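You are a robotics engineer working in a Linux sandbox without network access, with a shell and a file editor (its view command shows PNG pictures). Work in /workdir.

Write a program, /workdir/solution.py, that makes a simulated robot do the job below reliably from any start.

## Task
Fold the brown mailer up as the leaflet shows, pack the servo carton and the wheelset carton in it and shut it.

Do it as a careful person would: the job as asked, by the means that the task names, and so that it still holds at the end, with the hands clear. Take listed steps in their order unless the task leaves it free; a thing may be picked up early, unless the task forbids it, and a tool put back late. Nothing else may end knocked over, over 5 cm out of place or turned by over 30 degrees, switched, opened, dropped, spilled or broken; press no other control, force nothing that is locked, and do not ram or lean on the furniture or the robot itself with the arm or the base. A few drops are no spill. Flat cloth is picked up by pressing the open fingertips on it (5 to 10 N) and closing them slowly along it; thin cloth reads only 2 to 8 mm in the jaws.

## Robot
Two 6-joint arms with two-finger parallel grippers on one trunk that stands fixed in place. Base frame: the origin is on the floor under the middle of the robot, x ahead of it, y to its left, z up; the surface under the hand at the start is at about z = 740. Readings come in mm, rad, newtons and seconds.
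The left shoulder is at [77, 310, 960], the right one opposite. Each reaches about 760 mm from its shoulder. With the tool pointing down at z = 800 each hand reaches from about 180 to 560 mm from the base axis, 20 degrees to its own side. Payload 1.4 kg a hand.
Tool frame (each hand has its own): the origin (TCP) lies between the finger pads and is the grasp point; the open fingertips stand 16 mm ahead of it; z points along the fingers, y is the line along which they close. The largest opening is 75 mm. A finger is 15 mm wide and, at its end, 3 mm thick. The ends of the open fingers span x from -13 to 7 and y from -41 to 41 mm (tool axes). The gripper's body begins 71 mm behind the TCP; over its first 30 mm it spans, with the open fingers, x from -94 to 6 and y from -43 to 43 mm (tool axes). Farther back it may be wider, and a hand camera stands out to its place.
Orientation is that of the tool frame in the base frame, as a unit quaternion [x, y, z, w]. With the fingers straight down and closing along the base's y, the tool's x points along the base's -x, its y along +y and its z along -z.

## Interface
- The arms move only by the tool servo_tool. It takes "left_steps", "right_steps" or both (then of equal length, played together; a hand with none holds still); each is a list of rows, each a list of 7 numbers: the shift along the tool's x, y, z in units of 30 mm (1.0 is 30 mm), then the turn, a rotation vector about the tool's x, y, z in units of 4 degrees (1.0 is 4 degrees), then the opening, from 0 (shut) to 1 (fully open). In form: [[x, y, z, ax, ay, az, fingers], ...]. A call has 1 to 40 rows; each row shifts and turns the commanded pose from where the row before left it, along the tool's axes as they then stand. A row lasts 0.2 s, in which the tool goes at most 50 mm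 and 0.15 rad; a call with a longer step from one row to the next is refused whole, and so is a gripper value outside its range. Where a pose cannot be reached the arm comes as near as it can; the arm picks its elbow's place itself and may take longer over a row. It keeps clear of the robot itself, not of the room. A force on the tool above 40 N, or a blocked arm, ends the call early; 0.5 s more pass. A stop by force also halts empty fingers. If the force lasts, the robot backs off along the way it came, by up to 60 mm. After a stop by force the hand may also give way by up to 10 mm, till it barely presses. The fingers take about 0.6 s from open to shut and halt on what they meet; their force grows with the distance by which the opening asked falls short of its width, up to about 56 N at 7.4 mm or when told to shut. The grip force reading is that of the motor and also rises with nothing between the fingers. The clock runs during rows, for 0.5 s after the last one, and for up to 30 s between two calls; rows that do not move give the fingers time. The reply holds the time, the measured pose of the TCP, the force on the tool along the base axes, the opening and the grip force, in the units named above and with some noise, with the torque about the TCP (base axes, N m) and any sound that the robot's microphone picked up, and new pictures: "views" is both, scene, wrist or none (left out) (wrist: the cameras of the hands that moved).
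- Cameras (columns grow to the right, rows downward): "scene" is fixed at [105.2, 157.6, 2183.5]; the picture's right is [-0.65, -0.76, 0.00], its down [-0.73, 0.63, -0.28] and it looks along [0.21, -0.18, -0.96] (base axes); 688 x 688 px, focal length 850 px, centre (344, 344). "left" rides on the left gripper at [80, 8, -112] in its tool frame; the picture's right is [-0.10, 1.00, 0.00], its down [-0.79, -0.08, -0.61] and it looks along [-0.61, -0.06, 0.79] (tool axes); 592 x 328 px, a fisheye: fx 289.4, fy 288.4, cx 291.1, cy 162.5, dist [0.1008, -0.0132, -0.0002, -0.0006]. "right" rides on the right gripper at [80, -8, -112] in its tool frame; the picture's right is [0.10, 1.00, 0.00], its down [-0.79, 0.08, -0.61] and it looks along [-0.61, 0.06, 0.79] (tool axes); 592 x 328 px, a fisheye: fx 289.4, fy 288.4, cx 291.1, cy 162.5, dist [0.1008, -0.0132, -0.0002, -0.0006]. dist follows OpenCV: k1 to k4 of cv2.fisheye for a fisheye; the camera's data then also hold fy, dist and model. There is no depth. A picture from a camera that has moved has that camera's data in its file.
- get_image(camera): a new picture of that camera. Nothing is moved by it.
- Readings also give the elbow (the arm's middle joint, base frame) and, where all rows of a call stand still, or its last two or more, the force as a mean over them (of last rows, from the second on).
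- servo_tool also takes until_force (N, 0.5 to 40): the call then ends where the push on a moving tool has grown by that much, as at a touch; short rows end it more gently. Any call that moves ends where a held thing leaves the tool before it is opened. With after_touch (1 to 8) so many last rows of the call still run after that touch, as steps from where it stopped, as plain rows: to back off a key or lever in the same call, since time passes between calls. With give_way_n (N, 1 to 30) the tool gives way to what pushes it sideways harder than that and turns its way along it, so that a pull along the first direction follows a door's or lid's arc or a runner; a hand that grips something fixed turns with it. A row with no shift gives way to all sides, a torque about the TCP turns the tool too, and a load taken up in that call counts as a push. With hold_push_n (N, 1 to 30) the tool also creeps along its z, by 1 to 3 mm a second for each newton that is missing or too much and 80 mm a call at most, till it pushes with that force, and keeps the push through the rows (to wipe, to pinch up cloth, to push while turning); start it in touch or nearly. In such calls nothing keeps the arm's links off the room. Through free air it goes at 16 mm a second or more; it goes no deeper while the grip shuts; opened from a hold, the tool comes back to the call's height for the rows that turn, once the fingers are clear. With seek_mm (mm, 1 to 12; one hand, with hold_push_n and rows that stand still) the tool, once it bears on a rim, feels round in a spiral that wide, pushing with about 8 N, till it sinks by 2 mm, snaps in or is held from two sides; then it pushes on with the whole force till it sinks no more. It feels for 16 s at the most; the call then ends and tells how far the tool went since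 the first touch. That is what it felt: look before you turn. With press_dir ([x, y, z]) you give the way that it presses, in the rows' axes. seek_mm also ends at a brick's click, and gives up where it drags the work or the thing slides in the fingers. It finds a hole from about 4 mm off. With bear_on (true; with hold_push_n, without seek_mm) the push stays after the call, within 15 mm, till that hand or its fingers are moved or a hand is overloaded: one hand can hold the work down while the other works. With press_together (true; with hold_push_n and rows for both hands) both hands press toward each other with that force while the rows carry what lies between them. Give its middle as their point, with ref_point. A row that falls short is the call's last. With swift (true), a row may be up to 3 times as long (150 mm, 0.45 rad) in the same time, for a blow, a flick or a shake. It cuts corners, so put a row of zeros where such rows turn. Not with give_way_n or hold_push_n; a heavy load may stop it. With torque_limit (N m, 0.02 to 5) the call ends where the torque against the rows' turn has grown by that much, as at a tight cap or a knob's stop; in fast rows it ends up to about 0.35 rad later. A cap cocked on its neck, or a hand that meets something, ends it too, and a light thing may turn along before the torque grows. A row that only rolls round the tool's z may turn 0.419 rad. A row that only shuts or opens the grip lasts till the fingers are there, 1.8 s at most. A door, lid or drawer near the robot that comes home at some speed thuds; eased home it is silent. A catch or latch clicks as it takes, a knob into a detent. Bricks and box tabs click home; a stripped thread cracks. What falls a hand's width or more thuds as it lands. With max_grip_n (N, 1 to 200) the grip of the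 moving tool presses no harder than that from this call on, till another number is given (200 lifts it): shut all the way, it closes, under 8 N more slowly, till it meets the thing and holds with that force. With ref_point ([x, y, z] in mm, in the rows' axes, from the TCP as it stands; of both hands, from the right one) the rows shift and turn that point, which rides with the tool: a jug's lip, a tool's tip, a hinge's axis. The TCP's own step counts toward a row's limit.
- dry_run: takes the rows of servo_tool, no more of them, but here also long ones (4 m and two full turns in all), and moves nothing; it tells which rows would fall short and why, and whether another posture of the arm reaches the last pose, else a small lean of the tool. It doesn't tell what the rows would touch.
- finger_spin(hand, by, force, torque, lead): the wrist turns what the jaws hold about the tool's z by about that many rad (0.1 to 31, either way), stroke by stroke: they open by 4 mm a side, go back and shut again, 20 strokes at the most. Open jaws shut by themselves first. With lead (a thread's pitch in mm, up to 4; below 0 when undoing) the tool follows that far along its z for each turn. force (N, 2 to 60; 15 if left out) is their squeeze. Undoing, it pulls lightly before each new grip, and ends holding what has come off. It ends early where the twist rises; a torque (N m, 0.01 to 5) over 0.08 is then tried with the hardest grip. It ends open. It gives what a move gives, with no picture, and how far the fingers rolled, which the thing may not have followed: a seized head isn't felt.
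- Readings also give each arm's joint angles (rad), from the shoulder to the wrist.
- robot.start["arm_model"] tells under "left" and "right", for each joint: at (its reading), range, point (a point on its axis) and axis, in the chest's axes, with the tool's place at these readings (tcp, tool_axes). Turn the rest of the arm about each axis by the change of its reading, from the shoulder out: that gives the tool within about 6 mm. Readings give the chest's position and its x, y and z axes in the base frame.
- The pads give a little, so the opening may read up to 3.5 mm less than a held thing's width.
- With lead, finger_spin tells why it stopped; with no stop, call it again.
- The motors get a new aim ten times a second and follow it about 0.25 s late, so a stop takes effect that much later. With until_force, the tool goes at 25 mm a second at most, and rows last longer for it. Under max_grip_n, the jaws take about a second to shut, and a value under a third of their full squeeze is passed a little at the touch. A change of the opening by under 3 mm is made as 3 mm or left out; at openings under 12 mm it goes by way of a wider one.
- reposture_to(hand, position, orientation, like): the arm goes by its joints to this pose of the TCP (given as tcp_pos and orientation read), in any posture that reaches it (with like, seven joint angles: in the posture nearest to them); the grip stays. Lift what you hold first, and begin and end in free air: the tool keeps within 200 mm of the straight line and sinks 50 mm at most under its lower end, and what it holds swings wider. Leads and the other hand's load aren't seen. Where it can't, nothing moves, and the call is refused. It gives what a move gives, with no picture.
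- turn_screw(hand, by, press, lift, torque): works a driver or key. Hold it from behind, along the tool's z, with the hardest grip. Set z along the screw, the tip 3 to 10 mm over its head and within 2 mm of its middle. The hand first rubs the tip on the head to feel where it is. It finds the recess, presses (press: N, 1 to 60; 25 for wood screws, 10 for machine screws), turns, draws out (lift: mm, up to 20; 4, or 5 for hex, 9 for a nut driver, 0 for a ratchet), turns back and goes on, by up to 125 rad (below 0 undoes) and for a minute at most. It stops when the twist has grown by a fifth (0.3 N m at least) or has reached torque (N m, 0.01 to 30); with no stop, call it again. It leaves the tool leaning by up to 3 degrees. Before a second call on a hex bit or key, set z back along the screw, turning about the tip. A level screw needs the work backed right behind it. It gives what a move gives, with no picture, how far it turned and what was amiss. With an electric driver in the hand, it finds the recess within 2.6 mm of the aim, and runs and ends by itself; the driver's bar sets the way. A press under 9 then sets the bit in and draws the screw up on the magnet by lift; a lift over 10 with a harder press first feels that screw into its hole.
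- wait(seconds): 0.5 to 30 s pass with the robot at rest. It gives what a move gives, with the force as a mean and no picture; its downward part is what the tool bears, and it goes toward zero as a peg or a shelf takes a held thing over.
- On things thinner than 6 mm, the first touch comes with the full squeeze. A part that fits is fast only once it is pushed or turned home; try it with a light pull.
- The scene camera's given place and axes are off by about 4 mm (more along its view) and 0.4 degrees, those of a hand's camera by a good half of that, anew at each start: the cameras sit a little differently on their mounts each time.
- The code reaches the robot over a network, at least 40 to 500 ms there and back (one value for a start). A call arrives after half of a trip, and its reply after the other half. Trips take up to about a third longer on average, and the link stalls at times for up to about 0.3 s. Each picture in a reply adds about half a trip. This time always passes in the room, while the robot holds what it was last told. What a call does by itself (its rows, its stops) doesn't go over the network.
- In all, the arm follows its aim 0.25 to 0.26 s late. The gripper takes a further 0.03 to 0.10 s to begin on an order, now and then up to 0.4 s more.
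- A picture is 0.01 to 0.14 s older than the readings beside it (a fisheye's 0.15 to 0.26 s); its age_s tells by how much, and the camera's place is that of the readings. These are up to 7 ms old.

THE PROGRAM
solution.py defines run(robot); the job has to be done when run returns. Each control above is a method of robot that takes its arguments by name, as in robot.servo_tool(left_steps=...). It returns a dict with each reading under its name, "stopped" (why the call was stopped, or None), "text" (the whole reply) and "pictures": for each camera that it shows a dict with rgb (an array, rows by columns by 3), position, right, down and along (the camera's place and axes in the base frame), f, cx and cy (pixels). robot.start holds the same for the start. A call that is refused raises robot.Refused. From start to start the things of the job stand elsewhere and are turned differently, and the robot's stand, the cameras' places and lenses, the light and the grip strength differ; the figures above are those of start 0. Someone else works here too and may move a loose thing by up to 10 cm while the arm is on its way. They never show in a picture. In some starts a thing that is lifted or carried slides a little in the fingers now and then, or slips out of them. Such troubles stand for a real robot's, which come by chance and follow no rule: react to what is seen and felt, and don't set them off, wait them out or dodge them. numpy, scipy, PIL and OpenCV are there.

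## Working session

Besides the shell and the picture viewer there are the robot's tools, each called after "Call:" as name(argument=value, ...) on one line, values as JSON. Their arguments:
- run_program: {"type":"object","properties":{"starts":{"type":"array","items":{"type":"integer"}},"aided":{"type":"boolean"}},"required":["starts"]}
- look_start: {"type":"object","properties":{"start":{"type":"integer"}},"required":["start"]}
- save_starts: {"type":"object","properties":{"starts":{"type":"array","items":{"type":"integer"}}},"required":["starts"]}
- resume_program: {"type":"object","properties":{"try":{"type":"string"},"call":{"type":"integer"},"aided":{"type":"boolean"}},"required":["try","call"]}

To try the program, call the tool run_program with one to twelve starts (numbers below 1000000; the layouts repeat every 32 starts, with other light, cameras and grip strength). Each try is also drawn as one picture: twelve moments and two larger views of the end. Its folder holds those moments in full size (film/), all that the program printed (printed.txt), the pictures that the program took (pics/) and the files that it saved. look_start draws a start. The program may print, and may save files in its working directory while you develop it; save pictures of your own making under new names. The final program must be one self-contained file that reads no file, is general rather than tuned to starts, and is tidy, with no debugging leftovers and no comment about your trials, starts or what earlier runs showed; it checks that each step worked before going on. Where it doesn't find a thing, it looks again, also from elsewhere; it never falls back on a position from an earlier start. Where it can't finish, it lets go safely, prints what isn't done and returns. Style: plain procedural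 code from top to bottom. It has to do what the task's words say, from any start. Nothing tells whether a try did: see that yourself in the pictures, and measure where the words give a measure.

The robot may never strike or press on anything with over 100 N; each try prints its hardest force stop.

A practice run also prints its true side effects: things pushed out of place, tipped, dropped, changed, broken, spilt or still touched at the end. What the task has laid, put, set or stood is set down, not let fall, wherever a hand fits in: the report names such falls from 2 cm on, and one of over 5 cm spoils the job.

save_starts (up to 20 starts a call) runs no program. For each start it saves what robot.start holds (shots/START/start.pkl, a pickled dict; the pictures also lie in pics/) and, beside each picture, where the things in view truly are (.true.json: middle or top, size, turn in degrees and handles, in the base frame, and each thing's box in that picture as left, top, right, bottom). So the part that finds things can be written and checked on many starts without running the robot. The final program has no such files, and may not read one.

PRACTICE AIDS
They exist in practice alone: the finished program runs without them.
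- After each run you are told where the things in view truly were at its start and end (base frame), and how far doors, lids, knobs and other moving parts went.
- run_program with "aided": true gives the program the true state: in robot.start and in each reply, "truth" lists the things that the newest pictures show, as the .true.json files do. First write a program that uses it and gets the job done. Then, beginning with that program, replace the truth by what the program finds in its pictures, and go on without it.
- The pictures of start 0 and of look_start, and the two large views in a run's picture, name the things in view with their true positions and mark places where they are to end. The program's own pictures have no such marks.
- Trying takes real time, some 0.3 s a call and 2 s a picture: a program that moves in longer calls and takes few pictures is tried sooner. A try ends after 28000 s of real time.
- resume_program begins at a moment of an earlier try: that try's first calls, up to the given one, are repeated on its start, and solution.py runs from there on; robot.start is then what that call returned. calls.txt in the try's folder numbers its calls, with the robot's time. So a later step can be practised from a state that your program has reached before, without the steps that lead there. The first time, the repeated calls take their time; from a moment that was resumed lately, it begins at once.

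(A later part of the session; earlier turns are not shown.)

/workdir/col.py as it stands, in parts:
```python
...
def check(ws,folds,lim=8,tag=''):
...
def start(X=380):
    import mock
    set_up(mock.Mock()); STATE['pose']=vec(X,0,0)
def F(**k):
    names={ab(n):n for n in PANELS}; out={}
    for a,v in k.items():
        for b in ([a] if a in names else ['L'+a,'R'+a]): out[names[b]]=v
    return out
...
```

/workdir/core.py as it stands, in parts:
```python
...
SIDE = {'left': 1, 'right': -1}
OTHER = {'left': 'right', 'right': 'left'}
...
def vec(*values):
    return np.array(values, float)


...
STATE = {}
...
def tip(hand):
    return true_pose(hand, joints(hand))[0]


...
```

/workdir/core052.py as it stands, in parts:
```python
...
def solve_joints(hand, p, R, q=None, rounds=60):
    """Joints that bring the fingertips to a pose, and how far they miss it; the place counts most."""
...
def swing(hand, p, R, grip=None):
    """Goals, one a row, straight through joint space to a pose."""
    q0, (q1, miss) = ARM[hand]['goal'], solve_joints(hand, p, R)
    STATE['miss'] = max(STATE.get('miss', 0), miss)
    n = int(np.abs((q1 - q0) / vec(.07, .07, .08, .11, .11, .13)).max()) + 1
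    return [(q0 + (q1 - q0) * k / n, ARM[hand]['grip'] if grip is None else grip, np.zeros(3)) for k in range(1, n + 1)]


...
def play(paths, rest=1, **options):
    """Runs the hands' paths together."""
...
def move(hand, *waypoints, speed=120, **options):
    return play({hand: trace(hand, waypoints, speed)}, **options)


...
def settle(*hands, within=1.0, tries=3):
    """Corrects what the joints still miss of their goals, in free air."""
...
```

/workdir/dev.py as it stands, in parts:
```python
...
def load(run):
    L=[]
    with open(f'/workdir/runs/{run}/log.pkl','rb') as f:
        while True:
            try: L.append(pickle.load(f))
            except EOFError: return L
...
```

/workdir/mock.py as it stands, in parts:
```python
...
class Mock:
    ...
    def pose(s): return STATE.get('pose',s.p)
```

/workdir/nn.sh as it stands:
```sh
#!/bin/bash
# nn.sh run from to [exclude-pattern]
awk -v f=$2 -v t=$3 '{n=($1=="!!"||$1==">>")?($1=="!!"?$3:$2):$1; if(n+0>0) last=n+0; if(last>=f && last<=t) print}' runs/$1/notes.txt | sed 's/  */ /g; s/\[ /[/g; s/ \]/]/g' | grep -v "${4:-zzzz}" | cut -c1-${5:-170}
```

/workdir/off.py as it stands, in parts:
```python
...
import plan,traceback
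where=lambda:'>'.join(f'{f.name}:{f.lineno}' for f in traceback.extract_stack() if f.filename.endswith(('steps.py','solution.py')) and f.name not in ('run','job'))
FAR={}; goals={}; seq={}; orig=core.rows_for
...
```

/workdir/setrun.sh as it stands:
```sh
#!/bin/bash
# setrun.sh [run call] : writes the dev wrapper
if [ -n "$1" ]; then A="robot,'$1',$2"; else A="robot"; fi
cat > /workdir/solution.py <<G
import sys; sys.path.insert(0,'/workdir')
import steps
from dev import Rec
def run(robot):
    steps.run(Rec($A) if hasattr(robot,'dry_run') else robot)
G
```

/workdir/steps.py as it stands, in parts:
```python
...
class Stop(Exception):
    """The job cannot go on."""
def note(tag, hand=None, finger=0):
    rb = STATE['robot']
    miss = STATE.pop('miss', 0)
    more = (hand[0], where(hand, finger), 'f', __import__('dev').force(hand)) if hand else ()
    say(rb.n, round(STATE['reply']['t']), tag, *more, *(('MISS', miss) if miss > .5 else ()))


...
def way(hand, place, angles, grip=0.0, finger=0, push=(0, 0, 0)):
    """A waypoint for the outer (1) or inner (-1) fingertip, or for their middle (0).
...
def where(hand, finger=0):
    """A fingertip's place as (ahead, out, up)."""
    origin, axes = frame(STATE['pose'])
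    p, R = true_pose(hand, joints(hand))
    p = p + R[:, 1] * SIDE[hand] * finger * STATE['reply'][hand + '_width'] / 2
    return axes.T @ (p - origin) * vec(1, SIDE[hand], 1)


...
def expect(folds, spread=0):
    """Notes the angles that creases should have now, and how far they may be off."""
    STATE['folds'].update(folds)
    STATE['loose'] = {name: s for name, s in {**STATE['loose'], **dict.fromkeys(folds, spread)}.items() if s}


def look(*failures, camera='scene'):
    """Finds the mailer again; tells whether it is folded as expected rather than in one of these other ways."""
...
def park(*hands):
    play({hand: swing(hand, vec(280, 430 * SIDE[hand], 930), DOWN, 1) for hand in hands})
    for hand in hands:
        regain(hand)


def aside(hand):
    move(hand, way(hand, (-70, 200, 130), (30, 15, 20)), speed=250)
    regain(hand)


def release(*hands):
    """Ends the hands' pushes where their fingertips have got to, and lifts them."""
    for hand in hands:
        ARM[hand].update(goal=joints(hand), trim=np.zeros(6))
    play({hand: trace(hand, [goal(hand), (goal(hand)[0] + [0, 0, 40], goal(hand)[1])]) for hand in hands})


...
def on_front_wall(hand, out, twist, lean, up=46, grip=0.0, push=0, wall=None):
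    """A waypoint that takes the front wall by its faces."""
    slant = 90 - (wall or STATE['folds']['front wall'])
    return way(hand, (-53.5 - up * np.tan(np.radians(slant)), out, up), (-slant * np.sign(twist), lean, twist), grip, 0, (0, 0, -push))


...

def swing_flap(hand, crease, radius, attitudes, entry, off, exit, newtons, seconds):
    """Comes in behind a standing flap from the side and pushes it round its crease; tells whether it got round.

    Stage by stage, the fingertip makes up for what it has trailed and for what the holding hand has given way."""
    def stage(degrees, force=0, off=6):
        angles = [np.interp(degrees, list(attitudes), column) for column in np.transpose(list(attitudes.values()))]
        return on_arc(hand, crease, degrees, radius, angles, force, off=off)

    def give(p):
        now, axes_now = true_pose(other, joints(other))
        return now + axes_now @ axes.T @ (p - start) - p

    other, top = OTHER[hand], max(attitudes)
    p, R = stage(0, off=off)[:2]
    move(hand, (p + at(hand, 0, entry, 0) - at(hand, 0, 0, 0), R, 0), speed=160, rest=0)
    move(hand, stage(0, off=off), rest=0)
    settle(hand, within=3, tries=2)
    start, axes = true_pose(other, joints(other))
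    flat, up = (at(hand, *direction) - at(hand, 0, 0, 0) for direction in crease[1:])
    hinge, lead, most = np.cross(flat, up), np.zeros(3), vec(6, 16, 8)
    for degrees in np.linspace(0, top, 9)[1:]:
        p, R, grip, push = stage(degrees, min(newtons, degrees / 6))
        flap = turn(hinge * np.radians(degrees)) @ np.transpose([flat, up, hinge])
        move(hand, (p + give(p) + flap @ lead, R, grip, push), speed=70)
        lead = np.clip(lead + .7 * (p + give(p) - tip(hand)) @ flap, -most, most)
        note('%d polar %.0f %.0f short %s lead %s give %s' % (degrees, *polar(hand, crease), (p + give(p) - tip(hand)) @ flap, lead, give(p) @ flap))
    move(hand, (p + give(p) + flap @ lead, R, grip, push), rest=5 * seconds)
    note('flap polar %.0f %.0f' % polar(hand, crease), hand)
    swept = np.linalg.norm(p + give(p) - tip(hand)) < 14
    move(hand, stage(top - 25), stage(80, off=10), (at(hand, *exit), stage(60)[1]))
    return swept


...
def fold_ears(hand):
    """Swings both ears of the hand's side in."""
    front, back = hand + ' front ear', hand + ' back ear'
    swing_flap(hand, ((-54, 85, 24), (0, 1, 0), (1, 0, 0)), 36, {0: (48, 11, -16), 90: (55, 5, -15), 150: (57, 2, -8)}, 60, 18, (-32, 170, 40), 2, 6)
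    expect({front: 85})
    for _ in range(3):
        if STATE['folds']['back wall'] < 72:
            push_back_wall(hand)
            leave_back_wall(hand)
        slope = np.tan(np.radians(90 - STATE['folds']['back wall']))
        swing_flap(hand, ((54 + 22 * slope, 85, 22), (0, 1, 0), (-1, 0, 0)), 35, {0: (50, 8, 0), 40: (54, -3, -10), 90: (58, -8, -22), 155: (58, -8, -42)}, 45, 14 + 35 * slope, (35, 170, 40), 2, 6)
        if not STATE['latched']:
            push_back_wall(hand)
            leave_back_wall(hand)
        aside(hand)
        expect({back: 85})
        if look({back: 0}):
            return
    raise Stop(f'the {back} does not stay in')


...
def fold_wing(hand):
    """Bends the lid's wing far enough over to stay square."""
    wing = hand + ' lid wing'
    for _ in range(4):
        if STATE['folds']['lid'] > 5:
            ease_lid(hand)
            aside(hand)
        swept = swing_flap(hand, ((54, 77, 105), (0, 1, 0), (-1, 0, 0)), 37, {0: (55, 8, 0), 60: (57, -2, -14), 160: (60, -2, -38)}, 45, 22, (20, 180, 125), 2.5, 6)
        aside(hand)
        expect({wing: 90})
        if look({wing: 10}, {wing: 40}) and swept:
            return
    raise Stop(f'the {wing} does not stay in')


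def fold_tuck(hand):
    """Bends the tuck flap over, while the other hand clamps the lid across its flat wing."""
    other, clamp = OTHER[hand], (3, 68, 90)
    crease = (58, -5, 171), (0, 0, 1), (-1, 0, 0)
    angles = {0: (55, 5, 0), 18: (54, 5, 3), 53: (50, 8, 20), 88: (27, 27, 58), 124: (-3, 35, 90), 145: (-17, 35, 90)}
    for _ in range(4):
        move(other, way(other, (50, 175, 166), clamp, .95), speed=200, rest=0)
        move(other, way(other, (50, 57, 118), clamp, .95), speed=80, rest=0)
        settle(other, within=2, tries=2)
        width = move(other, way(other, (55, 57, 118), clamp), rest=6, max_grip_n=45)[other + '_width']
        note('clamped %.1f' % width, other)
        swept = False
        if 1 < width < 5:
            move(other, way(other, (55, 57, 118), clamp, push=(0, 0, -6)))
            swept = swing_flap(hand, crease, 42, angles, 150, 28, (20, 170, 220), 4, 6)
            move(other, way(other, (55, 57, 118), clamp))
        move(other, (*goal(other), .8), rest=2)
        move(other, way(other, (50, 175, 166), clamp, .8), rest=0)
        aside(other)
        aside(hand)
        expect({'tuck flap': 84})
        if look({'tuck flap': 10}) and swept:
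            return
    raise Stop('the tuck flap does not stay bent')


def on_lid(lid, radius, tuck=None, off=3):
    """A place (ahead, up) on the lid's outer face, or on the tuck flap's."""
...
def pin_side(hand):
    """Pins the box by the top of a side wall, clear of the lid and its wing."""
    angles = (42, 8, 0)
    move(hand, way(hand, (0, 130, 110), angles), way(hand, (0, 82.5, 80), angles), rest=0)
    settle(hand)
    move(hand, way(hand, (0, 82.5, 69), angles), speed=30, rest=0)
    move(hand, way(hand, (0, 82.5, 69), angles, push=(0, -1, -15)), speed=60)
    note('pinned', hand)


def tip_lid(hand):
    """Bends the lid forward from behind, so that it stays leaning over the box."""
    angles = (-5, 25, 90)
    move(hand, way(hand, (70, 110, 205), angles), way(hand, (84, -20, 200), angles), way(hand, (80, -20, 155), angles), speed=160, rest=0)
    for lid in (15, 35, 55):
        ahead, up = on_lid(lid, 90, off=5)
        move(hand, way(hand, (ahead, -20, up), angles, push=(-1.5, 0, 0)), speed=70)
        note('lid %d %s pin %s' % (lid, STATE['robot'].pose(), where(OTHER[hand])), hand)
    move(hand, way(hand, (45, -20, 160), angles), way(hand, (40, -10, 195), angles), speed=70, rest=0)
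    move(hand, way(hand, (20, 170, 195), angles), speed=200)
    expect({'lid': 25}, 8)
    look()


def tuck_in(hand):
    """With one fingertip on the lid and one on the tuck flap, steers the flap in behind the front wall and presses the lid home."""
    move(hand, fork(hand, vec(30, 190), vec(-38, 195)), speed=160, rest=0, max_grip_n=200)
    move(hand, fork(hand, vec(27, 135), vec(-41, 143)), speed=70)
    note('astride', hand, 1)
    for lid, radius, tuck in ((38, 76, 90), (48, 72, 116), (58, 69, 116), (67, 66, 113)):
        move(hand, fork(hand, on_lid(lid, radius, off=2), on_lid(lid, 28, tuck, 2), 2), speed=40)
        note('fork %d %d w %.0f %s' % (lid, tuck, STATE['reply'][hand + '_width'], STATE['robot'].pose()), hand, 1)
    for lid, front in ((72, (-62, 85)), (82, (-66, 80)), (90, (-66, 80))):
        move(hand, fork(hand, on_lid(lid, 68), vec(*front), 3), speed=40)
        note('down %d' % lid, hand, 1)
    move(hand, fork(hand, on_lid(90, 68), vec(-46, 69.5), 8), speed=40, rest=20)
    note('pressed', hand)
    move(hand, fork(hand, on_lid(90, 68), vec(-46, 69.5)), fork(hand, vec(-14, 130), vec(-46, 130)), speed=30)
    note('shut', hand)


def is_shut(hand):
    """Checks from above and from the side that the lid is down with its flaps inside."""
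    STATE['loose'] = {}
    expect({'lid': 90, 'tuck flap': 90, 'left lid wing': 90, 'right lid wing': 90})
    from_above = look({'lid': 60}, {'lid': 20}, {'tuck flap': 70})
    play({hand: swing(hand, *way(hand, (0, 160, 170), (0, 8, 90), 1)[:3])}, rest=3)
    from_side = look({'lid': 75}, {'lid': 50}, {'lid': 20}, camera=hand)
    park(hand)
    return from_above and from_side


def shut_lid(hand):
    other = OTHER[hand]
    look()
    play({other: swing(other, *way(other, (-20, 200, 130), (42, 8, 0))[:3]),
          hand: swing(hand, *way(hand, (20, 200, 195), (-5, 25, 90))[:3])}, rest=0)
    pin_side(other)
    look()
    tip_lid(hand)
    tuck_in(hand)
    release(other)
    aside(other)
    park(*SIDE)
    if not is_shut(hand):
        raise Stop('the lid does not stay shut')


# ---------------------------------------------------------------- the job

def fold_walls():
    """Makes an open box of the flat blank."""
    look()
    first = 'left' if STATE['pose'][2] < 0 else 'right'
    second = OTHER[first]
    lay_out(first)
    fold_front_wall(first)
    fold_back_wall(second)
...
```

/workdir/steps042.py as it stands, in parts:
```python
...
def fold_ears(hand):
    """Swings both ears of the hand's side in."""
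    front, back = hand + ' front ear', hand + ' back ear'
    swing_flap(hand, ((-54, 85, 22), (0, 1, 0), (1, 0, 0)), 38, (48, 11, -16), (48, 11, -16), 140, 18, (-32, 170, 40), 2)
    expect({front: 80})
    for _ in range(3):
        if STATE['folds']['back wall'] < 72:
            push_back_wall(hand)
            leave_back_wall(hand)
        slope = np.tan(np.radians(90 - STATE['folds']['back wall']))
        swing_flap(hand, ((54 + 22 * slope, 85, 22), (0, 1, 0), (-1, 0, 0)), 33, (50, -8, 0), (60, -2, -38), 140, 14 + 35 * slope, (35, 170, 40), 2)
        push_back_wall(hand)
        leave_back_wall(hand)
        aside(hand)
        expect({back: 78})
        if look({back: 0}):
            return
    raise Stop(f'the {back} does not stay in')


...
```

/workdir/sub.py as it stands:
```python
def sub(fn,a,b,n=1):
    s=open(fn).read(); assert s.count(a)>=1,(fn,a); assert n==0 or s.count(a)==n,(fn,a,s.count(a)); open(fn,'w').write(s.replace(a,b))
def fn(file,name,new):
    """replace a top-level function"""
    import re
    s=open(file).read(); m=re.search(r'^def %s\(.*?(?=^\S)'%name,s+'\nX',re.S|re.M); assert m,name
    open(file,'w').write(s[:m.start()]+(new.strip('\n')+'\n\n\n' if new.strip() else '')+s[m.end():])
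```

```bash
cd /workdir && cat replay.py | head -30; python3 - <<'E'
import dev,numpy as np
L=dev.load('052_start13')
for i in range(513,518):
    n,kw,r=L[i]
    print(i,n,{k:len(v) for k,v in kw.items() if 'steps' in k},r.get('stopped'),r.get('right_tcp_pos'),np.degrees(r['right_joint angles']).round() if 'right_joint angles' in r else '',r.get('right_contact_force'))
E
```

```text
"""Replays a logged run offline up to a call: python3 -i replay.py run call"""
import sys,os,dev,core,steps,numpy as np
class Done(Exception): pass
class End:
    start={'t':1}
    class Refused(Exception): pass
    def __getattr__(s,n):
        raise Done()
def replay(run,call,job=None):
    os.makedirs('/tmp/rp',exist_ok=True); os.chdir('/tmp/rp')
    r=dev.Rec(End(),run,call); core.set_up(r)
    try: (job or steps.job)()
    except Done: pass
    os.chdir('/workdir')
    return r
513 servo_tool {'left_steps': 8} None [451.2, -201.5, 955.1] [ 10.  16.   0.  92.  56.  66. -81.] [-5.1, -0.9, -1.7]
514 get_image {} None None  None
515 servo_tool {'right_steps': 11} stopped in row 11 (right hand): the force on the tool passed its limit at 40 N (the readings are from after the stop); the commanded pose is now the measured one [505.9, 30.4, 940.9] [ 35.  52.   0.  41.  63.  72. -57.] [-1.2, -0.8, 0.0]
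516 servo_tool {'left_steps': 3} None [505.8, 30.5, 941.0] [ 35.  52.   0.  41.  63.  72. -57.] [-2.1, -1.9, -0.6]
517 servo_tool {'right_steps': 5} None [460.5, 36.8, 938.0] [ 38.  39.   0.  65.  50.  71. -53.] [5.6, 2.9, 4.1]
```

```bash
cd /workdir && python3 sheet.py 052_start13 513 519 s 3
```

```text
(no output)
```

View /workdir/v/a.png

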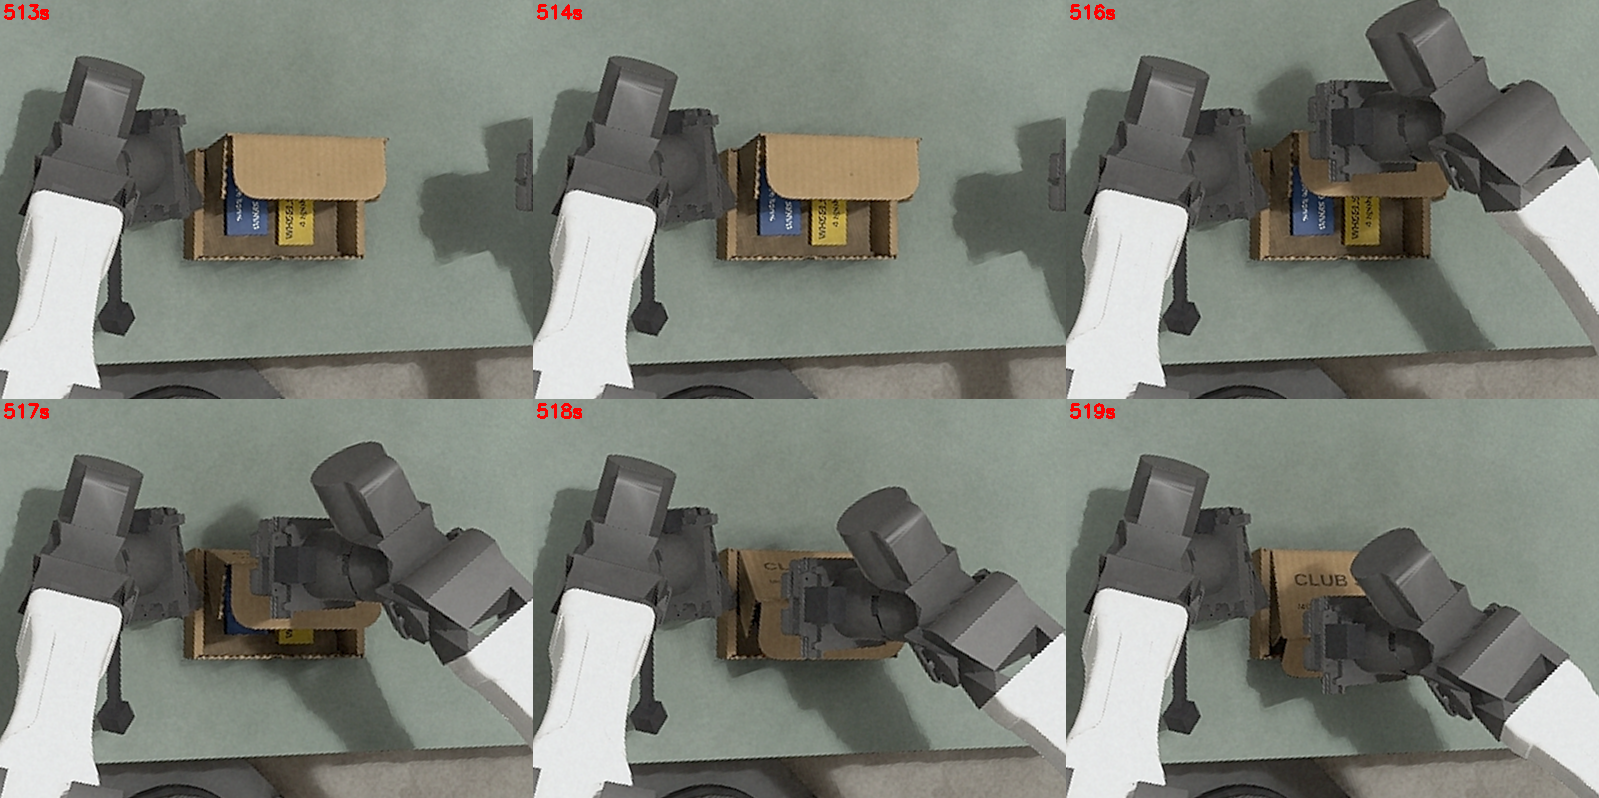

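```bash
cd /workdir && cat > t1.py <<'E'
import col
from col import *
from steps import *
col.start(417)
STATE['pose']=vec(425,0,0)
for ang in ((-5,25,90),(-12,25,90),(-18,25,90),(-12,35,90),(-18,35,90)):
    for pl in ((84,-20,200),(80,-10,192),(80,-10,155)):
        q,m=solve_joints('right',*way('right',pl,ang)[:2]); print(ang,pl,np.degrees(q).round(),round(m,1),end=' | ')
    print()
E
python3 t1.py; sed -n 60,80p col.py
```

```text
(-5, 25, 90) (84, -20, 200) [ 33.  54.  32.  71.  72. -54.] 4.2 | (-5, 25, 90) (80, -10, 192) [ 32.  55.  32.  73.  72. -55.] 1.7 | (-5, 25, 90) (80, -10, 155) [ 32.  55.  41.  67.  72. -56.] 0.0 | 
(-12, 25, 90) (84, -20, 200) [ 35.  50.  40.  66.  76. -55.] 0.0 | (-12, 25, 90) (80, -10, 192) [ 34.  46.  49.  61.  76. -56.] 0.0 | (-12, 25, 90) (80, -10, 155) [ 34.  45.  59.  52.  76. -56.] 0.0 | 
(-18, 25, 90) (84, -20, 200) [ 36.  42.  56.  53.  80. -56.] 0.0 | (-18, 25, 90) (80, -10, 192) [ 35.  39.  63.  49.  79. -56.] 0.0 | (-18, 25, 90) (80, -10, 155) [ 35.  40.  71.  41.  79. -56.] 0.0 | 
(-12, 35, 90) (84, -20, 200) [ 31.  42.  58.  51.  66. -56.] 0.0 | (-12, 35, 90) (80, -10, 192) [ 31.  39.  64.  48.  66. -57.] 0.0 | (-12, 35, 90) (80, -10, 155) [ 31.  40.  71.  40.  66. -57.] 0.0 | 
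(-18, 35, 90) (84, -20, 200) [ 32.  36.  69.  41.  70. -57.] 0.0 | (-18, 35, 90) (80, -10, 192) [ 32.  34.  74.  38.  69. -58.] 0.0 | (-18, 35, 90) (80, -10, 155) [ 32.  35.  81.  31.  69. -58.] 0.0 | 
def start(X=380):
    import mock
    set_up(mock.Mock()); STATE['pose']=vec(X,0,0)
def F(**k):
    names={ab(n):n for n in PANELS}; out={}
    for a,v in k.items():
        for b in ([a] if a in names else ['L'+a,'R'+a]): out[names[b]]=v
    return out
def inside(Q,poly):
    a=poly[None]; b=np.roll(poly,-1,0)[None]; q=Q[:,None,:2]
    return (((a[...,1]>q[...,1])!=(b[...,1]>q[...,1]))&(q[...,0]<a[...,0]+(q[...,1]-a[...,1])*(b-a)[...,0]/((b-a)[...,1]+1e-9))).sum(1)%2==1
def pen(hand,w,folds,names):
    """How far the hand reaches through each panel from its outer face."""
    P=np.vstack(list(world(hand,w).values())); placed=fold_up(folds); out={}
    for n in PANELS:
        if ab(n) in names:
            R,t=placed[n]; Q=(P-t)@R; m=inside(Q,PANELS[n][3])&(Q[:,2]<70)
            out[ab(n)]=round(float(Q[m,2].max())) if m.any() else None
    out['T']=round(float(P[:,2].min()))
    q,m=solve_joints(hand,*w[:2]); out['q']=np.degrees(q).round().astype(int).tolist()+([f'MISS{m:.0f}'] if m>.5 else [])
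    return out
```

```bash
cd /workdir && cat > e1.py <<'E'
from sub import *
f='steps.py'
sub(f,"def swing_flap(hand, crease, radius, attitudes, entry, off, exit, newtons, seconds):","def swing_flap(hand, crease, radius, attitudes, entry, off, exit, newtons, most=(6, 16, 8)):")
sub(f,"hinge, lead, most = np.cross(flat, up), np.zeros(3), vec(6, 16, 8)","hinge, lead = np.cross(flat, up), np.zeros(3)")
sub(f,"@ flap, -most, most)","@ flap, np.negative(most), most)")
sub(f,"rest=5 * seconds)","rest=30)")
sub(f,"swept = np.linalg.norm(p + give(p) - tip(hand)) < 14","swept = np.abs((p + give(p) - tip(hand)) @ flap).max() < 15 and np.linalg.norm(give(p)) < 20")
sub(f,"(-32, 170, 40), 2, 6)","(-32, 170, 40), 2)")
sub(f,"(35, 170, 40), 2, 6)","(35, 170, 40), 2)")
sub(f,"{0: (55, 8, 0), 60: (57, -2, -14), 160: (60, -2, -38)}, 45, 22, (20, 180, 125), 2.5, 6)","{0: (55, 8, 0), 60: (57, -2, -14), 144: (60, -2, -34)}, 45, 22, (20, 180, 125), 2.5)")
sub(f,'''"""Bends the lid's wing far enough over to stay square."""''','''"""Bends the lid's wing till it stays a little short of square, so that it will bear on the side wall and keep the lid shut."""''')
sub(f,"expect({wing: 90})","expect({wing: 82})")
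sub(f,"crease = (58, -5, 171), (0, 0, 1), (-1, 0, 0)","crease = (53, -5, 171), (0, 0, 1), (-1, 0, 0)")
sub(f,"88: (27, 27, 58), 124: (-3, 35, 90), 145: (-17, 35, 90)}","88: (27, 27, 58), 124: (-3, 35, 90)}")
sub(f,"clamp, push=(0, 0, -6)))","clamp, push=(-1, 0, -6)))")
sub(f,"swing_flap(hand, crease, 42, angles, 150, 28, (20, 170, 220), 4, 6)","swing_flap(hand, crease, 40, angles, 150, 32, (20, 170, 220), 4, (0, 16, 8))")
sub(f,"expect({'tuck flap': 84})","expect({'tuck flap': 70})")
fn(f,'fork','''
def fork(hand, rear, front, ahead=0, down=0):
    """A waypoint with the fingertips at two places (ahead, up), one behind the other."""
    d = rear - front
    angles = np.degrees(np.arctan2(-d[1], d[0])), 25, 90
    return way(hand, (rear[0], -5, rear[1]), angles, np.linalg.norm(d) / 75, 1, (ahead, 0, -down))
''')
sub(f,"push=(0, -1, -15)), speed=60)","push=(0, -1, -18)), speed=60)")
fn(f,'tip_lid','''
def tip_lid(hand):
    """Bends the lid forward from behind, so that it stays leaning over the box."""
    angles = (-14, 33, 90)
    move(hand, way(hand, (70, 110, 215), angles), way(hand, (86, -15, 210), angles), speed=160, rest=0)
    move(hand, way(hand, (84, -15, 155), angles), speed=70, rest=0)
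    for lid in (15, 35, 55):
        ahead, up = on_lid(lid, 88, off=5)
        move(hand, way(hand, (ahead, -15, up), angles, push=(-1.5, 0, 0)), speed=70)
        note('lid %d %s pin %s' % (lid, STATE['robot'].pose(), where(OTHER[hand])), hand)
    move(hand, way(hand, (45, -15, 160), angles), way(hand, (40, -10, 200), angles), speed=70, rest=0)
    move(hand, way(hand, (20, 170, 200), angles), speed=200)
    expect({'lid': 24}, 8)
    look()


def lift_lid(hand):
    """Lifts a half shut lid by the edge of its tuck flap and bends it back."""
    angles, start = (20, 48, 0), STATE['folds']['lid']
    move(hand, way(hand, (-90, 170, 120), angles), way(hand, (-100, 20, 82), angles), speed=160, rest=0)
    for lid in np.linspace(start + 8, -20, 7):
        ahead, up = on_lid(lid, 60, 68, 0) + vec(14, -12)
        move(hand, way(hand, (ahead, 20, max(up, 80)), angles), speed=70, rest=0)
    move(hand, way(hand, (-20, 20, 235), angles), way(hand, (-20, 170, 215), angles), rest=0)
    move(hand, way(hand, (20, 170, 200), (-14, 33, 90)), speed=200)
    expect({'lid': max(start - 32, 0)}, 10)
    look()
''')
fn(f,'tuck_in','''
def tuck_in(hand):
    """With one fingertip on the lid and one on the tuck flap, steers the flap in behind the front wall.

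    Stage by stage, the hand makes up for what it has trailed."""
    start, lead = STATE['folds']['lid'], np.zeros(3)
    front = on_lid(start, 36, 52)
    move(hand, fork(hand, front + (62, 30), front + (0, 38)), speed=160, rest=0, max_grip_n=200)
    move(hand, fork(hand, front + (62, -8), front), speed=70)
    settle(hand, within=2, tries=2)
    note('astride', hand, -1)
    for lid, tuck, gap, ahead in ((start + 3, 88, 8, 1), (start / 2 + 22, 108, 5, 2), (42, 126, 3, 2.5), (46, 128, 3, 2.5),
                                  (56, 128, 3, 3), (65, 122, 3, 3), (67, 100, 3, .5)):
        p, R, grip, push = fork(hand, on_lid(lid, 72, off=gap), on_lid(lid, 36, tuck, 2), ahead, 3)
        move(hand, (p + lead, R, grip, push), speed=40)
        lead = np.clip(lead + .7 * (p - tip(hand)) * [1, 0, 1], -15, 15)
        note('fork %d %d w %.0f/%.0f short %s lead %s %s' % (lid, tuck, STATE['reply'][hand + '_width'], grip * 75, p - tip(hand), lead, STATE['robot'].pose()), hand, -1)
    for lid, front in ((72, (-64, 82)), (82, (-66, 80)), (90, (-66, 80))):
        move(hand, fork(hand, on_lid(lid, 68), vec(*front), down=3), speed=40)
        note('down %d' % lid, hand, 1)


def press_lid(hand):
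    """Presses the lid home, close to its edge."""
    rear, front = on_lid(90, 68), vec(-44, 69.5)
    move(hand, fork(hand, rear, front, down=8), speed=40, rest=30)
    note('pressed', hand)
    move(hand, fork(hand, rear, front), fork(hand, rear + (0, 60), front + (0, 60)), speed=30)
    note('shut', hand)
''')
fn(f,'shut_lid','''
def shut_lid(hand):
    other = OTHER[hand]
    for _ in range(4):
        look()
        play({other: swing(other, *way(other, (-20, 200, 130), (42, 8, 0))[:3]),
              hand: swing(hand, *way(hand, (20, 200, 200), (-14, 33, 90))[:3])}, rest=0)
        pin_side(other)
        look()
        if 36 < STATE['folds']['lid'] < 68:
            lift_lid(hand)
        if STATE['folds']['lid'] < 15:
            tip_lid(hand)
        if STATE['folds']['lid'] < 68:
            tuck_in(hand)
        else:
            move(hand, fork(hand, vec(-14, 130), vec(-44, 130)), rest=0)
        press_lid(hand)
        release(other)
        aside(other)
        park(*SIDE)
        if is_shut(hand):
            return
    raise Stop('the lid does not stay shut')
''')
E
python3 e1.py && cat > t1.py <<'E'
import col
from col import *
from steps import *
col.start(417)
STATE['pose']=vec(420,0,0); STATE['folds']={'front wall':90}
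B=dict(FW=90,BW=90,OW=90,WT=90,IW=90,FE=90,BE=90)
for L in (0,6,12):
  for T in (68,):
    for up in (95,70,46):
        check({'left':on_front_wall('left',50,90,34,up,.6)},F(**B,lid=L,TF=T,LLW=82),lim=14,tag=f'{L} {T} {up}')
print('lift')
for lid in np.linspace(61,-20,7):
    a,u=on_lid(lid,60,68,0)+vec(14,-12)
    check({'right':way('right',(a,20,max(u,80)),(20,48,0)),'left':way('left',(0,82.5,69),(42,8,0))},F(**B,lid=min(lid,53),TF=68,LW=85),lim=6,tag='%.0f'%lid)
print('fork')
front=on_lid(24,36,52)
check({'right':fork('right',front+(62,30),front+(0,38))},F(**B,lid=24,TF=68,LW=85))
check({'right':fork('right',front+(62,-8),front)},F(**B,lid=24,TF=68,LW=85))
for lid,tuck,gap in ((27,88,8),(34,108,5),(42,126,3),(56,128,3),(65,122,3),(67,100,3)):
    w=fork('right',on_lid(lid,72,off=gap),on_lid(lid,36,tuck,2))
    check({'right':w,'left':way('left',(0,82.5,69),(42,8,0))},F(**B,lid=lid,TF=tuck,LW=85),lim=6,tag=f'{lid} {tuck} w{w[2]*75:.0f}')
E
python3 t1.py | sed 's/l\[[^]]*\] outer-tip:LWT.*| gap/gap/' | cut -c1-200
```

```text
0 68 95 l[31, 21, 113, 27, 61, -54] outer:TF4,LLW9 body:TF7
0 68 70 l[31, 24, 115, 22, 61, -54] outer:TF4,LLW4 body:TF5,LLW7
0 68 46 l[31, 27, 117, 17, 61, -54] outer:LFE10,LOW11,LWT5,LIW5,LLW4 body:TF5,LLW5
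6 68 95 l[31, 21, 113, 27, 61, -54] outer:TF0,LLW4 body:TF3
6 68 70 l[31, 24, 115, 22, 61, -54] outer:TF0,LLW0 body:TF0,LLW8
6 68 46 l[31, 27, 117, 17, 61, -54] outer:LFE10,LOW11,LWT5,LIW5,LLW0 body:TF0,LLW0
12 68 95 l[31, 21, 113, 27, 61, -54] outer:TF0,LLW0 body:TF6
12 68 70 l[31, 24, 115, 22, 61, -54] outer:TF0,LLW0 body:TF0,LLW10
12 68 46 l[31, 27, 117, 17, 61, -54] outer:TF8,LFE10,LOW11,LWT5,LIW5,LLW0 body:TF0,LLW0 arm:TF21
lift
61 r[51, 14, 142, -22, 116, 49] outer-tip:TF2 outer:TF0 inner-tip:TF0 inner:TF0 BODY138 | l[14, 34, 109, 15, 52, 24] outer-tip:LOW2,LWT0,LIW0,LLW0 inner-tip:LOW4,LWT0,LIW1,LLW0 | gap109 tip/tip
48 r[50, 11, 139, -16, 115, 48] outer-tip:TF0 outer:TF0 inner-tip:TF0 inner:TF0 | l[14, 34, 109, 15, 52, 24] outer-tip:LOW2,LWT0,LIW0,LLW0 inner-tip:LOW4,LWT0,LIW1,LLW0 | gap108 tip/tip
34 r[48, 8, 135, -9, 113, 47] outer-tip:TF0 outer:TF0 inner-tip:TF0 inner:TF0 | l[14, 34, 109, 15, 52, 24] outer-tip:LOW2,LWT0,LIW0,LLW0 inner-tip:LOW4,LWT0,LIW1,LLW0 | gap113 tip/tip
20 r[45, 7, 129, -3, 111, 45] outer-tip:TF0 outer:TF0 inner-tip:TF0 inner:TF0 | l[14, 34, 109, 15, 52, 24] outer-tip:LOW2,LWT0,LIW0,LLW6 inner-tip:LOW4,LWT0,LIW1,LLW3 | gap103 tool/tip
7 r[42, 8, 122, 1, 109, 42] outer-tip:TF0 outer:TF0 inner-tip:TF0 inner:TF0 | l[14, 34, 109, 15, 52, 24] outer-tip:LOW2,LWT0,LIW0 inner-tip:LOW4,LWT0,LIW1 | gap99 tool/tip
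-6 r[39, 12, 115, 4, 107, 40] outer-tip:TF0 outer:TF0 inner-tip:TF0 inner:TF0 | l[14, 34, 109, 15, 52, 24] outer-tip:LOW2,LWT0,LIW0 inner-tip:LOW4,LWT0,LIW1 | gap105 tool/tip
-20 r[36, 16, 108, 7, 105, 38] outer-tip:TF0 outer:TF0 inner-tip:TF0 inner:TF0 | l[14, 34, 109, 15, 52, 24] outer-tip:LOW2,LWT0,LIW0 inner-tip:LOW4,LWT0,LIW1 | gap108 tool/tip
fork
 r[34, 50, 38, 84, 66, -52] 
 r[34, 47, 52, 73, 66, -52] inner-tip:TF8
27 88 w57 r[34, 50, 53, 72, 63, -52] outer-tip:lid4 inner-tip:TF0 | l[14, 34, 109, 15, 52, 24] outer-tip:LOW2,LWT0,LIW0,LLW3 inner-tip:LOW4,LWT0,LIW1,LLW1 | gap59 tool/tip
34 108 w46 r[38, 34, 84, 44, 73, -50] outer-tip:lid2 inner-tip:TF0 | l[14, 34, 109, 15, 52, 24] outer-tip:LOW2,LWT0,LIW0,LLW0 inner-tip:LOW4,LWT0,LIW1,LLW0 | gap59 tool/tip
42 126 w36 r[43, 24, 106, 18, 85, -50] outer-tip:lid0 inner-tip:TF0 | l[14, 34, 109, 15, 52, 24] outer-tip:LOW2,LWT0,LIW0,LLW0 inner-tip:LOW4,LWT0,LIW1,LLW0 | gap49 tool/tip
56 128 w35 r[49, 21, 123, -7, 97, -52] outer-tip:lid0 outer:lid6 inner-tip:TF0 | l[14, 34, 109, 15, 52, 24] outer-tip:LOW2,LWT0,LIW0,LLW0 inner-tip:LOW4,LWT0,LIW1,LLW0 | gap57 tool/tip
65 122 w38 r[51, 22, 129, -18, 102, -53] outer-tip:lid0 inner-tip:TF0 BODY169 | l[14, 34, 109, 15, 52, 24] outer-tip:LOW2,LWT0,LIW0,LLW1 inner-tip:LOW4,LWT0,LIW1,LLW0 | gap65 tool/tip
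67 100 w48 r[49, 22, 123, -3, 94, -50] outer-tip:lid0 inner-tip:TF0 | l[14, 34, 109, 15, 52, 24] outer-tip:LOW2,LWT0,LIW0,LLW1 inner-tip:LOW4,LWT0,LIW1,LLW0 | gap55 tool/tip
```

```bash
cd /workdir && cat > e1.py <<'E'
from sub import *
f='steps.py'
fn(f,'lift_lid','')
sub(f,"""        if 36 < STATE['folds']['lid'] < 68:
            lift_lid(hand)
""","")
sub(f,"fork(hand, front + (62, 30), front + (0, 38))","fork(hand, front + (62, 42), front + (0, 34))")
sub(f,"fork(hand, front + (62, -8), front)","fork(hand, front + (62, 0), front)")
sub(f,"((start + 3, 88, 8, 1)","((start + 2, 88, 10, 1)")
E
python3 e1.py && python3 off.py 395,34,-73 - 417,0,0 | grep "REACH\|BODY\|GAP\|STOP\|Done\|Error" | head; ./setrun.sh 052_start25 421
```

```text
Done: the mailer is folded, packed and shut.
```

Call:
resume_program(try="052_start25", call=421, aided=true)

```text
start 25: the program ran to its end; ended at 1250 s after 252 calls; force stops 0; side effects: none; picture: runs/053_start25/film.png
truly, at the start (base frame, mm): brown mailer middle [462.0, -204.0, 741.0], turned -121.0 degrees; servo carton middle [500.0, 124.0, 750.0], turned -105.0 degrees; brown mailer inside top [465.0, -206.0, 743.0], turned -121.0 degrees; wheelset carton middle [443.0, -469.0, 749.0], turned 156.0 degrees; brown mailer right inner wall middle [363.0, -368.0, 741.0], turned to 0.0 degrees (shut 90.0, open 0.0); brown mailer right wall top middle [381.0, -338.0, 741.0], turned to 0.0 degrees (shut 90.0, open 0.0); brown mailer right outer wall middle [399.0, -307.0, 741.0], turned to -0.0 degrees (shut 90.0, open 0.0); brown mailer right back ear middle [478.0, -341.0, 741.0], turned to 0.0 degrees (shut 90.0, open 0.0); brown mailer right front ear middle [333.0, -253.0, 741.0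], turned to -0.0 degrees (shut 90.0, open 0.0)
truly, at the end (base frame, mm): brown mailer middle [323.0, -232.0, 742.0], turned -109.0 degrees; servo carton middle [327.0, -199.0, 753.0], turned -20.0 degrees; brown mailer inside top [327.0, -234.0, 743.0], turned -109.0 degrees; wheelset carton middle [311.0, -255.0, 753.0], turned 156.0 degrees; brown mailer right lid wing middle [321.0, -317.0, 856.0], turned to 80.5 degrees (shut 90.0, open 0.0); brown mailer right wall top middle [295.0, -313.0, 807.0], turned to 81.4 degrees (shut 90.0, open 0.0); brown mailer right outer wall middle [294.0, -316.0, 774.0], turned to 89.6 degrees (shut 90.0, open 0.0); brown mailer tuck flap middle [337.0, -238.0, 903.0], turned to 98.3 degrees (shut 90.0, open 0.0); brown mailer right back ear middle [324.0, -323.0, 773.0], turned to 89.5 degrees (shut 90.0, open 0.0); brown mailer right inner wall middle [297.0, -310.0, 776.0], turned to 97.9 degrees (shut 90.0, open 0.0); brown mailer right front ear middle [267.0, -303.0, 773.0], turned to 89.5 degrees (shut 90.0, open 0.0); brown mailer lid middle [369.0, -248.0, 859.0], turned to 6.4 degrees (shut 90.0, open 0.0); brown mailer back wall middle [374.0, -250.0, 774.0], turned to 89.5 degrees (shut 90.0, open 0.0); brown mailer front wall middle [272.0, -215.0, 774.0], turned to 90.1 degrees (shut 90.0, open 0.0); brown mailer left lid wing middle [374.0, -162.0, 856.0], turned to 74.7 degrees (shut 90.0, open 0.0); brown mailer left wall top middle [350.0, -152.0, 806.0], turned to 94.8 degrees (shut 90.0, open 0.0)
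truly, parts that move: brown mailer right inner wall turns from 90 (shut) to 0 (open) degrees: 0 at the start, 0 to 112.4 on the way, 97.9 at the end; brown mailer right wall top turns from 90 (shut) to 0 (open) degrees: 0 at the start, 0 to 83.1 on the way, 81.4 at the end; brown mailer right outer wall turns from 90 (shut) to 0 (open) degrees: -0 at the start, -0 to 90.4 on the way, 89.6 at the end; brown mailer right back ear turns from 90 (shut) to 0 (open) degrees: 0 at the start, -0.9 to 154.9 on the way, 89.5 at the end; brown mailer right front ear turns from 90 (shut) to 0 (open) degrees: -0 at the start, -3.7 to 151.6 on the way, 89.5 at the end; brown mailer right lid wing turns from 90 (shut) to 0 (open) degrees: 0 at the start, 0 to 139.5 on the way, 80.5 at the end; brown mailer front wall turns from 90 (shut) to 0 (open) degrees: 0 at the start, 0 to 136.5 on the way, 90.1 at the end; brown mailer back wall turns from 90 (shut) to 0 (open) degrees: -0 at the start, -0 to 138.5 on the way, 89.5 at the end
Stopped, because the lid does not stay shut. Not done: the lid is not shut.
```

```bash
cd /workdir && ./nn.sh 053_start25 433 545 "[0-9] polar" 190 | head -90
```

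```text
433 ~ LWT=89 LLW=134
433 776 flap polar 138 35 l [30.4 51. 105.] f [0.4 -0.8 -0.3]
434 ~ L=-2 LLW=78
436 look [421.8 -0.5 -0.1] err [4.8 -0.5 -0.1] wrong 0 [780, 220] l=-0 rlw=4 | BW=89.2 FW=90.2 LFE=89.5 LIW=90.5 LWT=88.8 RBE=89.5 RFE=89.5 RIW=97.5 ROW=89.6 RWT=81.8
441 look [421.8 -0.5 -0.1] err [4.8 -0.5 -0.1] wrong 0 [] l=-0 rlw=4 | LBE=89.5 LFE=89.5 LIW=90.5 LLW=78.2 LOW=89.6 LWT=88.8 RBE=89.5 RFE=89.5 RIW=97.5 ROW=89.6 RWT=81.8
446 799 clamped 2.8 r [56. 56.1 119.4] f [0.1 0.5 0.4]
451 ~ BW=90 TF=11
452 ~ TF=26
453 ~ TF=52
454 ~ TF=74
455 ~ TF=80
456 ~ TF=86
457 ~ TF=96
458 ~ TF=111
459 824 flap polar 115 47 l [10.8 -2.6 151.1] f [1. 1.7 0.8]
460 ~ L=-3 TF=65
462 ~ L=-1
466 look [420.2 1.5 0.2] err [3.2 -0.5 -0.8] wrong 0 [100] l=1 rlw=1 | LBE=89.5 LFE=89.5 LIW=90.5 LLW=78.2 LOW=89.6 LWT=88.8 RBE=89.5 RFE=89.5 RIW=97.5 ROW=89.6 RWT=81.8
474 851 pinched 2.8 l [-55.9 50.1 45.2] f [-0.5 1.1 2.5] MISS 3.5
476 look [417.7 0.2 -0.7] err [3.7 -0.8 -0.7] wrong 0 [] l=1 rlw=0 | BW=89.8 FW=90.0 LBE=89.5 LFE=89.5 LIW=90.5 LLW=78.1 LOW=89.6 LWT=88.8 RFE=89.5 RIW=97.5 RWT=81.8
481 ~ RLW=12
482 ~ RLW=17
483 ~ RLW=34
484 ~ RLW=70
485 ~ RLW=87
486 ~ RLW=105 L=0
487 ~ RLW=118 L=-1
488 ~ RLW=136 L=-3
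489 ~ RLW=140
489 873 flap polar 137 35 r [30.4 51.6 108.3] f [1. -0.5 0.3]
490 ~ RLW=82 L=-1
492 look [416. 0.5 -0.1] err [2. 0.5 -0.1] wrong 0 [244, 33] l=-1 | BW=89.2 FW=90.1 LBE=89.5 LFE=89.5 LIW=90.6 LLW=78.1 LOW=89.6 LWT=88.8 RFE=89.5 RIW=97.6 RWT=81.7
497 look [416. 0. -0.1] err [2. 0. -0.1] wrong 0 [] l=-1 | LBE=89.5 LFE=89.5 LIW=90.6 LLW=78.1 LOW=89.6 LWT=88.8 RBE=89.5 RFE=89.5 RIW=97.6 RLW=81.6 ROW=89.6 RWT=81.7
499 look [416. 0.4 -0.1] err [2. 0.4 -0.1] wrong 0 [] l=-1 | LBE=89.5 LFE=89.5 LIW=90.6 LLW=78.1 LOW=89.6 LWT=88.8 RBE=89.5 RFE=89.5 RIW=97.6 RLW=81.6 ROW=89.6 RWT=81.7
506 902 pinned l [-6.2 83.6 59.5] f [-0.8 0.8 -15.1]
507 look [416.6 0.7 -0.1] err [2.6 0.7 -0.1] wrong 9 [] l=-1 | BW=89.3 FW=90.1 LBE=90.0 LFE=90.0 LIW=90.6 LLW=78.1 LOW=90.4 LWT=88.8 RLW=81.6 RWT=81.7 TF=65.3
510 ~ BW=91 L=15
510 908 lid 15 [414. 0. 0.] pin [-7.2 83.1 59.1] r [37.5 -14.5 149.] f [-1.9 0.2 0.5]
511 ~ L=18
511 909 lid 35 [405. -3. -5.] pin [-8.2 81.3 59.1] r [22.2 -11.3 148.5] f [-2.2 -1.8 -2.2]
512 ~ L=20 LWT=94 LIW=86
512 910 lid 55 [404. -3. -6.] pin [-8.2 81.3 59.] r [17.6 -11.6 147.7] f [-2.6 -3.7 -5.8]
514 ~ L=7 LLW=77
515 look [404.8 -2.5 -6.3] err [0.8 0.5 -0.3] wrong 6 [] l=10 | BW=90.8 FW=90.1 LBE=90.0 LFE=89.9 LIW=85.8 LLW=76.7 LOW=89.9 LWT=94.6 lid=7.4 RLW=81.6 RWT=81.7 TF=65.1
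517 ~ TF=67
518 ~ TF=66
518 919 astride r [4.6 -5.8 189.9] f [-0.2 0.3 1.1]
519 ~ L=14 TF=98
519 922 fork 12 88 w 59/58 short [-6.3 0.6 5.] lead [-4.4 0. 3.5] [404. -3. -6.] r [1.6 -7.4 157.6] f [0.7 -0.4 -1.3] MISS 7.6
520 ~ L=20 TF=114
520 924 fork 27 108 w 46/46 short [-5.7 3.5 0.7] lead [-8.5 0. 4.] [403. -3. -6.] r [-14.1 -2.7 134.4] f [0.6 -0.3 -2.6]
521 ~ TF=140
521 927 fork 42 126 w 36/36 short [-17.2 7.3 -10.2] lead [-15. 0. -3.1] [400. -4. -9.] r [-6.9 -0.5 118.4] f [-3.3 0.1 0.3]
522 ~ TF=149
!! stopped 522 stopped in row 3 (right hand): the held thing left the tool; the commanded pose is now the measured one
524 931 fork 46 128 w 34/35 short [-18.2 8.8 -15.3] lead [-15. 0. -13.8] [393. -5. -12.] r [-6.8 0.4 117.3] f [-5. -0.2 -0.7]
525 ~ LLW=76 TF=161
525 932 fork 56 128 w 35/35 short [-27.5 10. -26.6] lead [-15. 0. -15.] [390. -5. -14.] r [-2. -0.2 113.5] f [-7. -0.8 -3.1]
526 ~ TF=167
526 934 fork 65 122 w 38/38 short [-34.1 11.3 -39.2] lead [-15. 0. -15.] [387. -5. -16.] r [-0.3 -0.3 111.7] f [-7.8 -2. -6.7]
527 ~ TF=149
527 936 fork 67 100 w 47/48 short [-32. 5.5 -34.6] lead [-15. 0. -15.] [386. -5. -16.] r [-16.7 -6.5 104.1] f [-3.4 -4.1 -10.3]
528 ~ L=16 TF=123
528 938 down 72 r [22.2 -6.7 108.2] f [-3.8 -1. -4.7]
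529 ~ L=10 TF=132
!! stopped 529 stopped in row 5 (right hand): the held thing left the tool; the commanded pose is now the measured one
530 ~ TF=128
531 944 down 82 r [25.9 -5.9 100.7] f [-3.7 -2.5 -7.1]
532 ~ L=1 TF=129
532 945 down 90 r [29.8 -5.9 99.2] f [-4. -3.6 -9.1]
533 ~ L=13 TF=158
!! stopped 533 stopped in row 5 (right hand): the held thing left the tool; the commanded pose is now the measured one
535 956 pressed r [8.7 -8. 96.5] f [-2. -3.5 -14.9]
536 ~ L=12 TF=162
536 960 shut r [-15.1 0.7 120.3] f [-3.1 0.3 4.]
537 ~ L=8 LLW=77 TF=154
539 ~ BW=90 L=7 TF=96
540 look [376.7 -66.5 -1.5] err [1.7 -0.5 -0.5] wrong 41 [109, -1084, 60] l=9 | BW=89.8 FW=90.1 LLW=76.8 LWT=94.0 lid=7.4 RBE=89.5 RFE=89.5 RIW=97.6 RLW=81.2 ROW=89.6 RWT=81.7 TF=96.0
542 look [379.9 -67. -3.1] err [4.9 -1. -2.1] wrong 20 [2304, 330, 155] l=9 | BW=89.8 FW=90.1 LLW=76.8 LWT=94.0 lid=7.4 RBE=89.5 RFE=89.5 RIW=97.6 RLW=81.2 ROW=89.6 RWT=81.7 TF=96.0
544 look [376.5 -66.7 -1.6] err [1.5 -0.7 -0.6] wrong 17 [] l=9 | BW=89.8 FW=90.1 LLW=76.8 LWT=94.0 lid=7.4 RBE=89.5 RFE=89.5 RIW=97.6 RLW=81.2 ROW=89.6 RWT=81.7 TF=96.0
```

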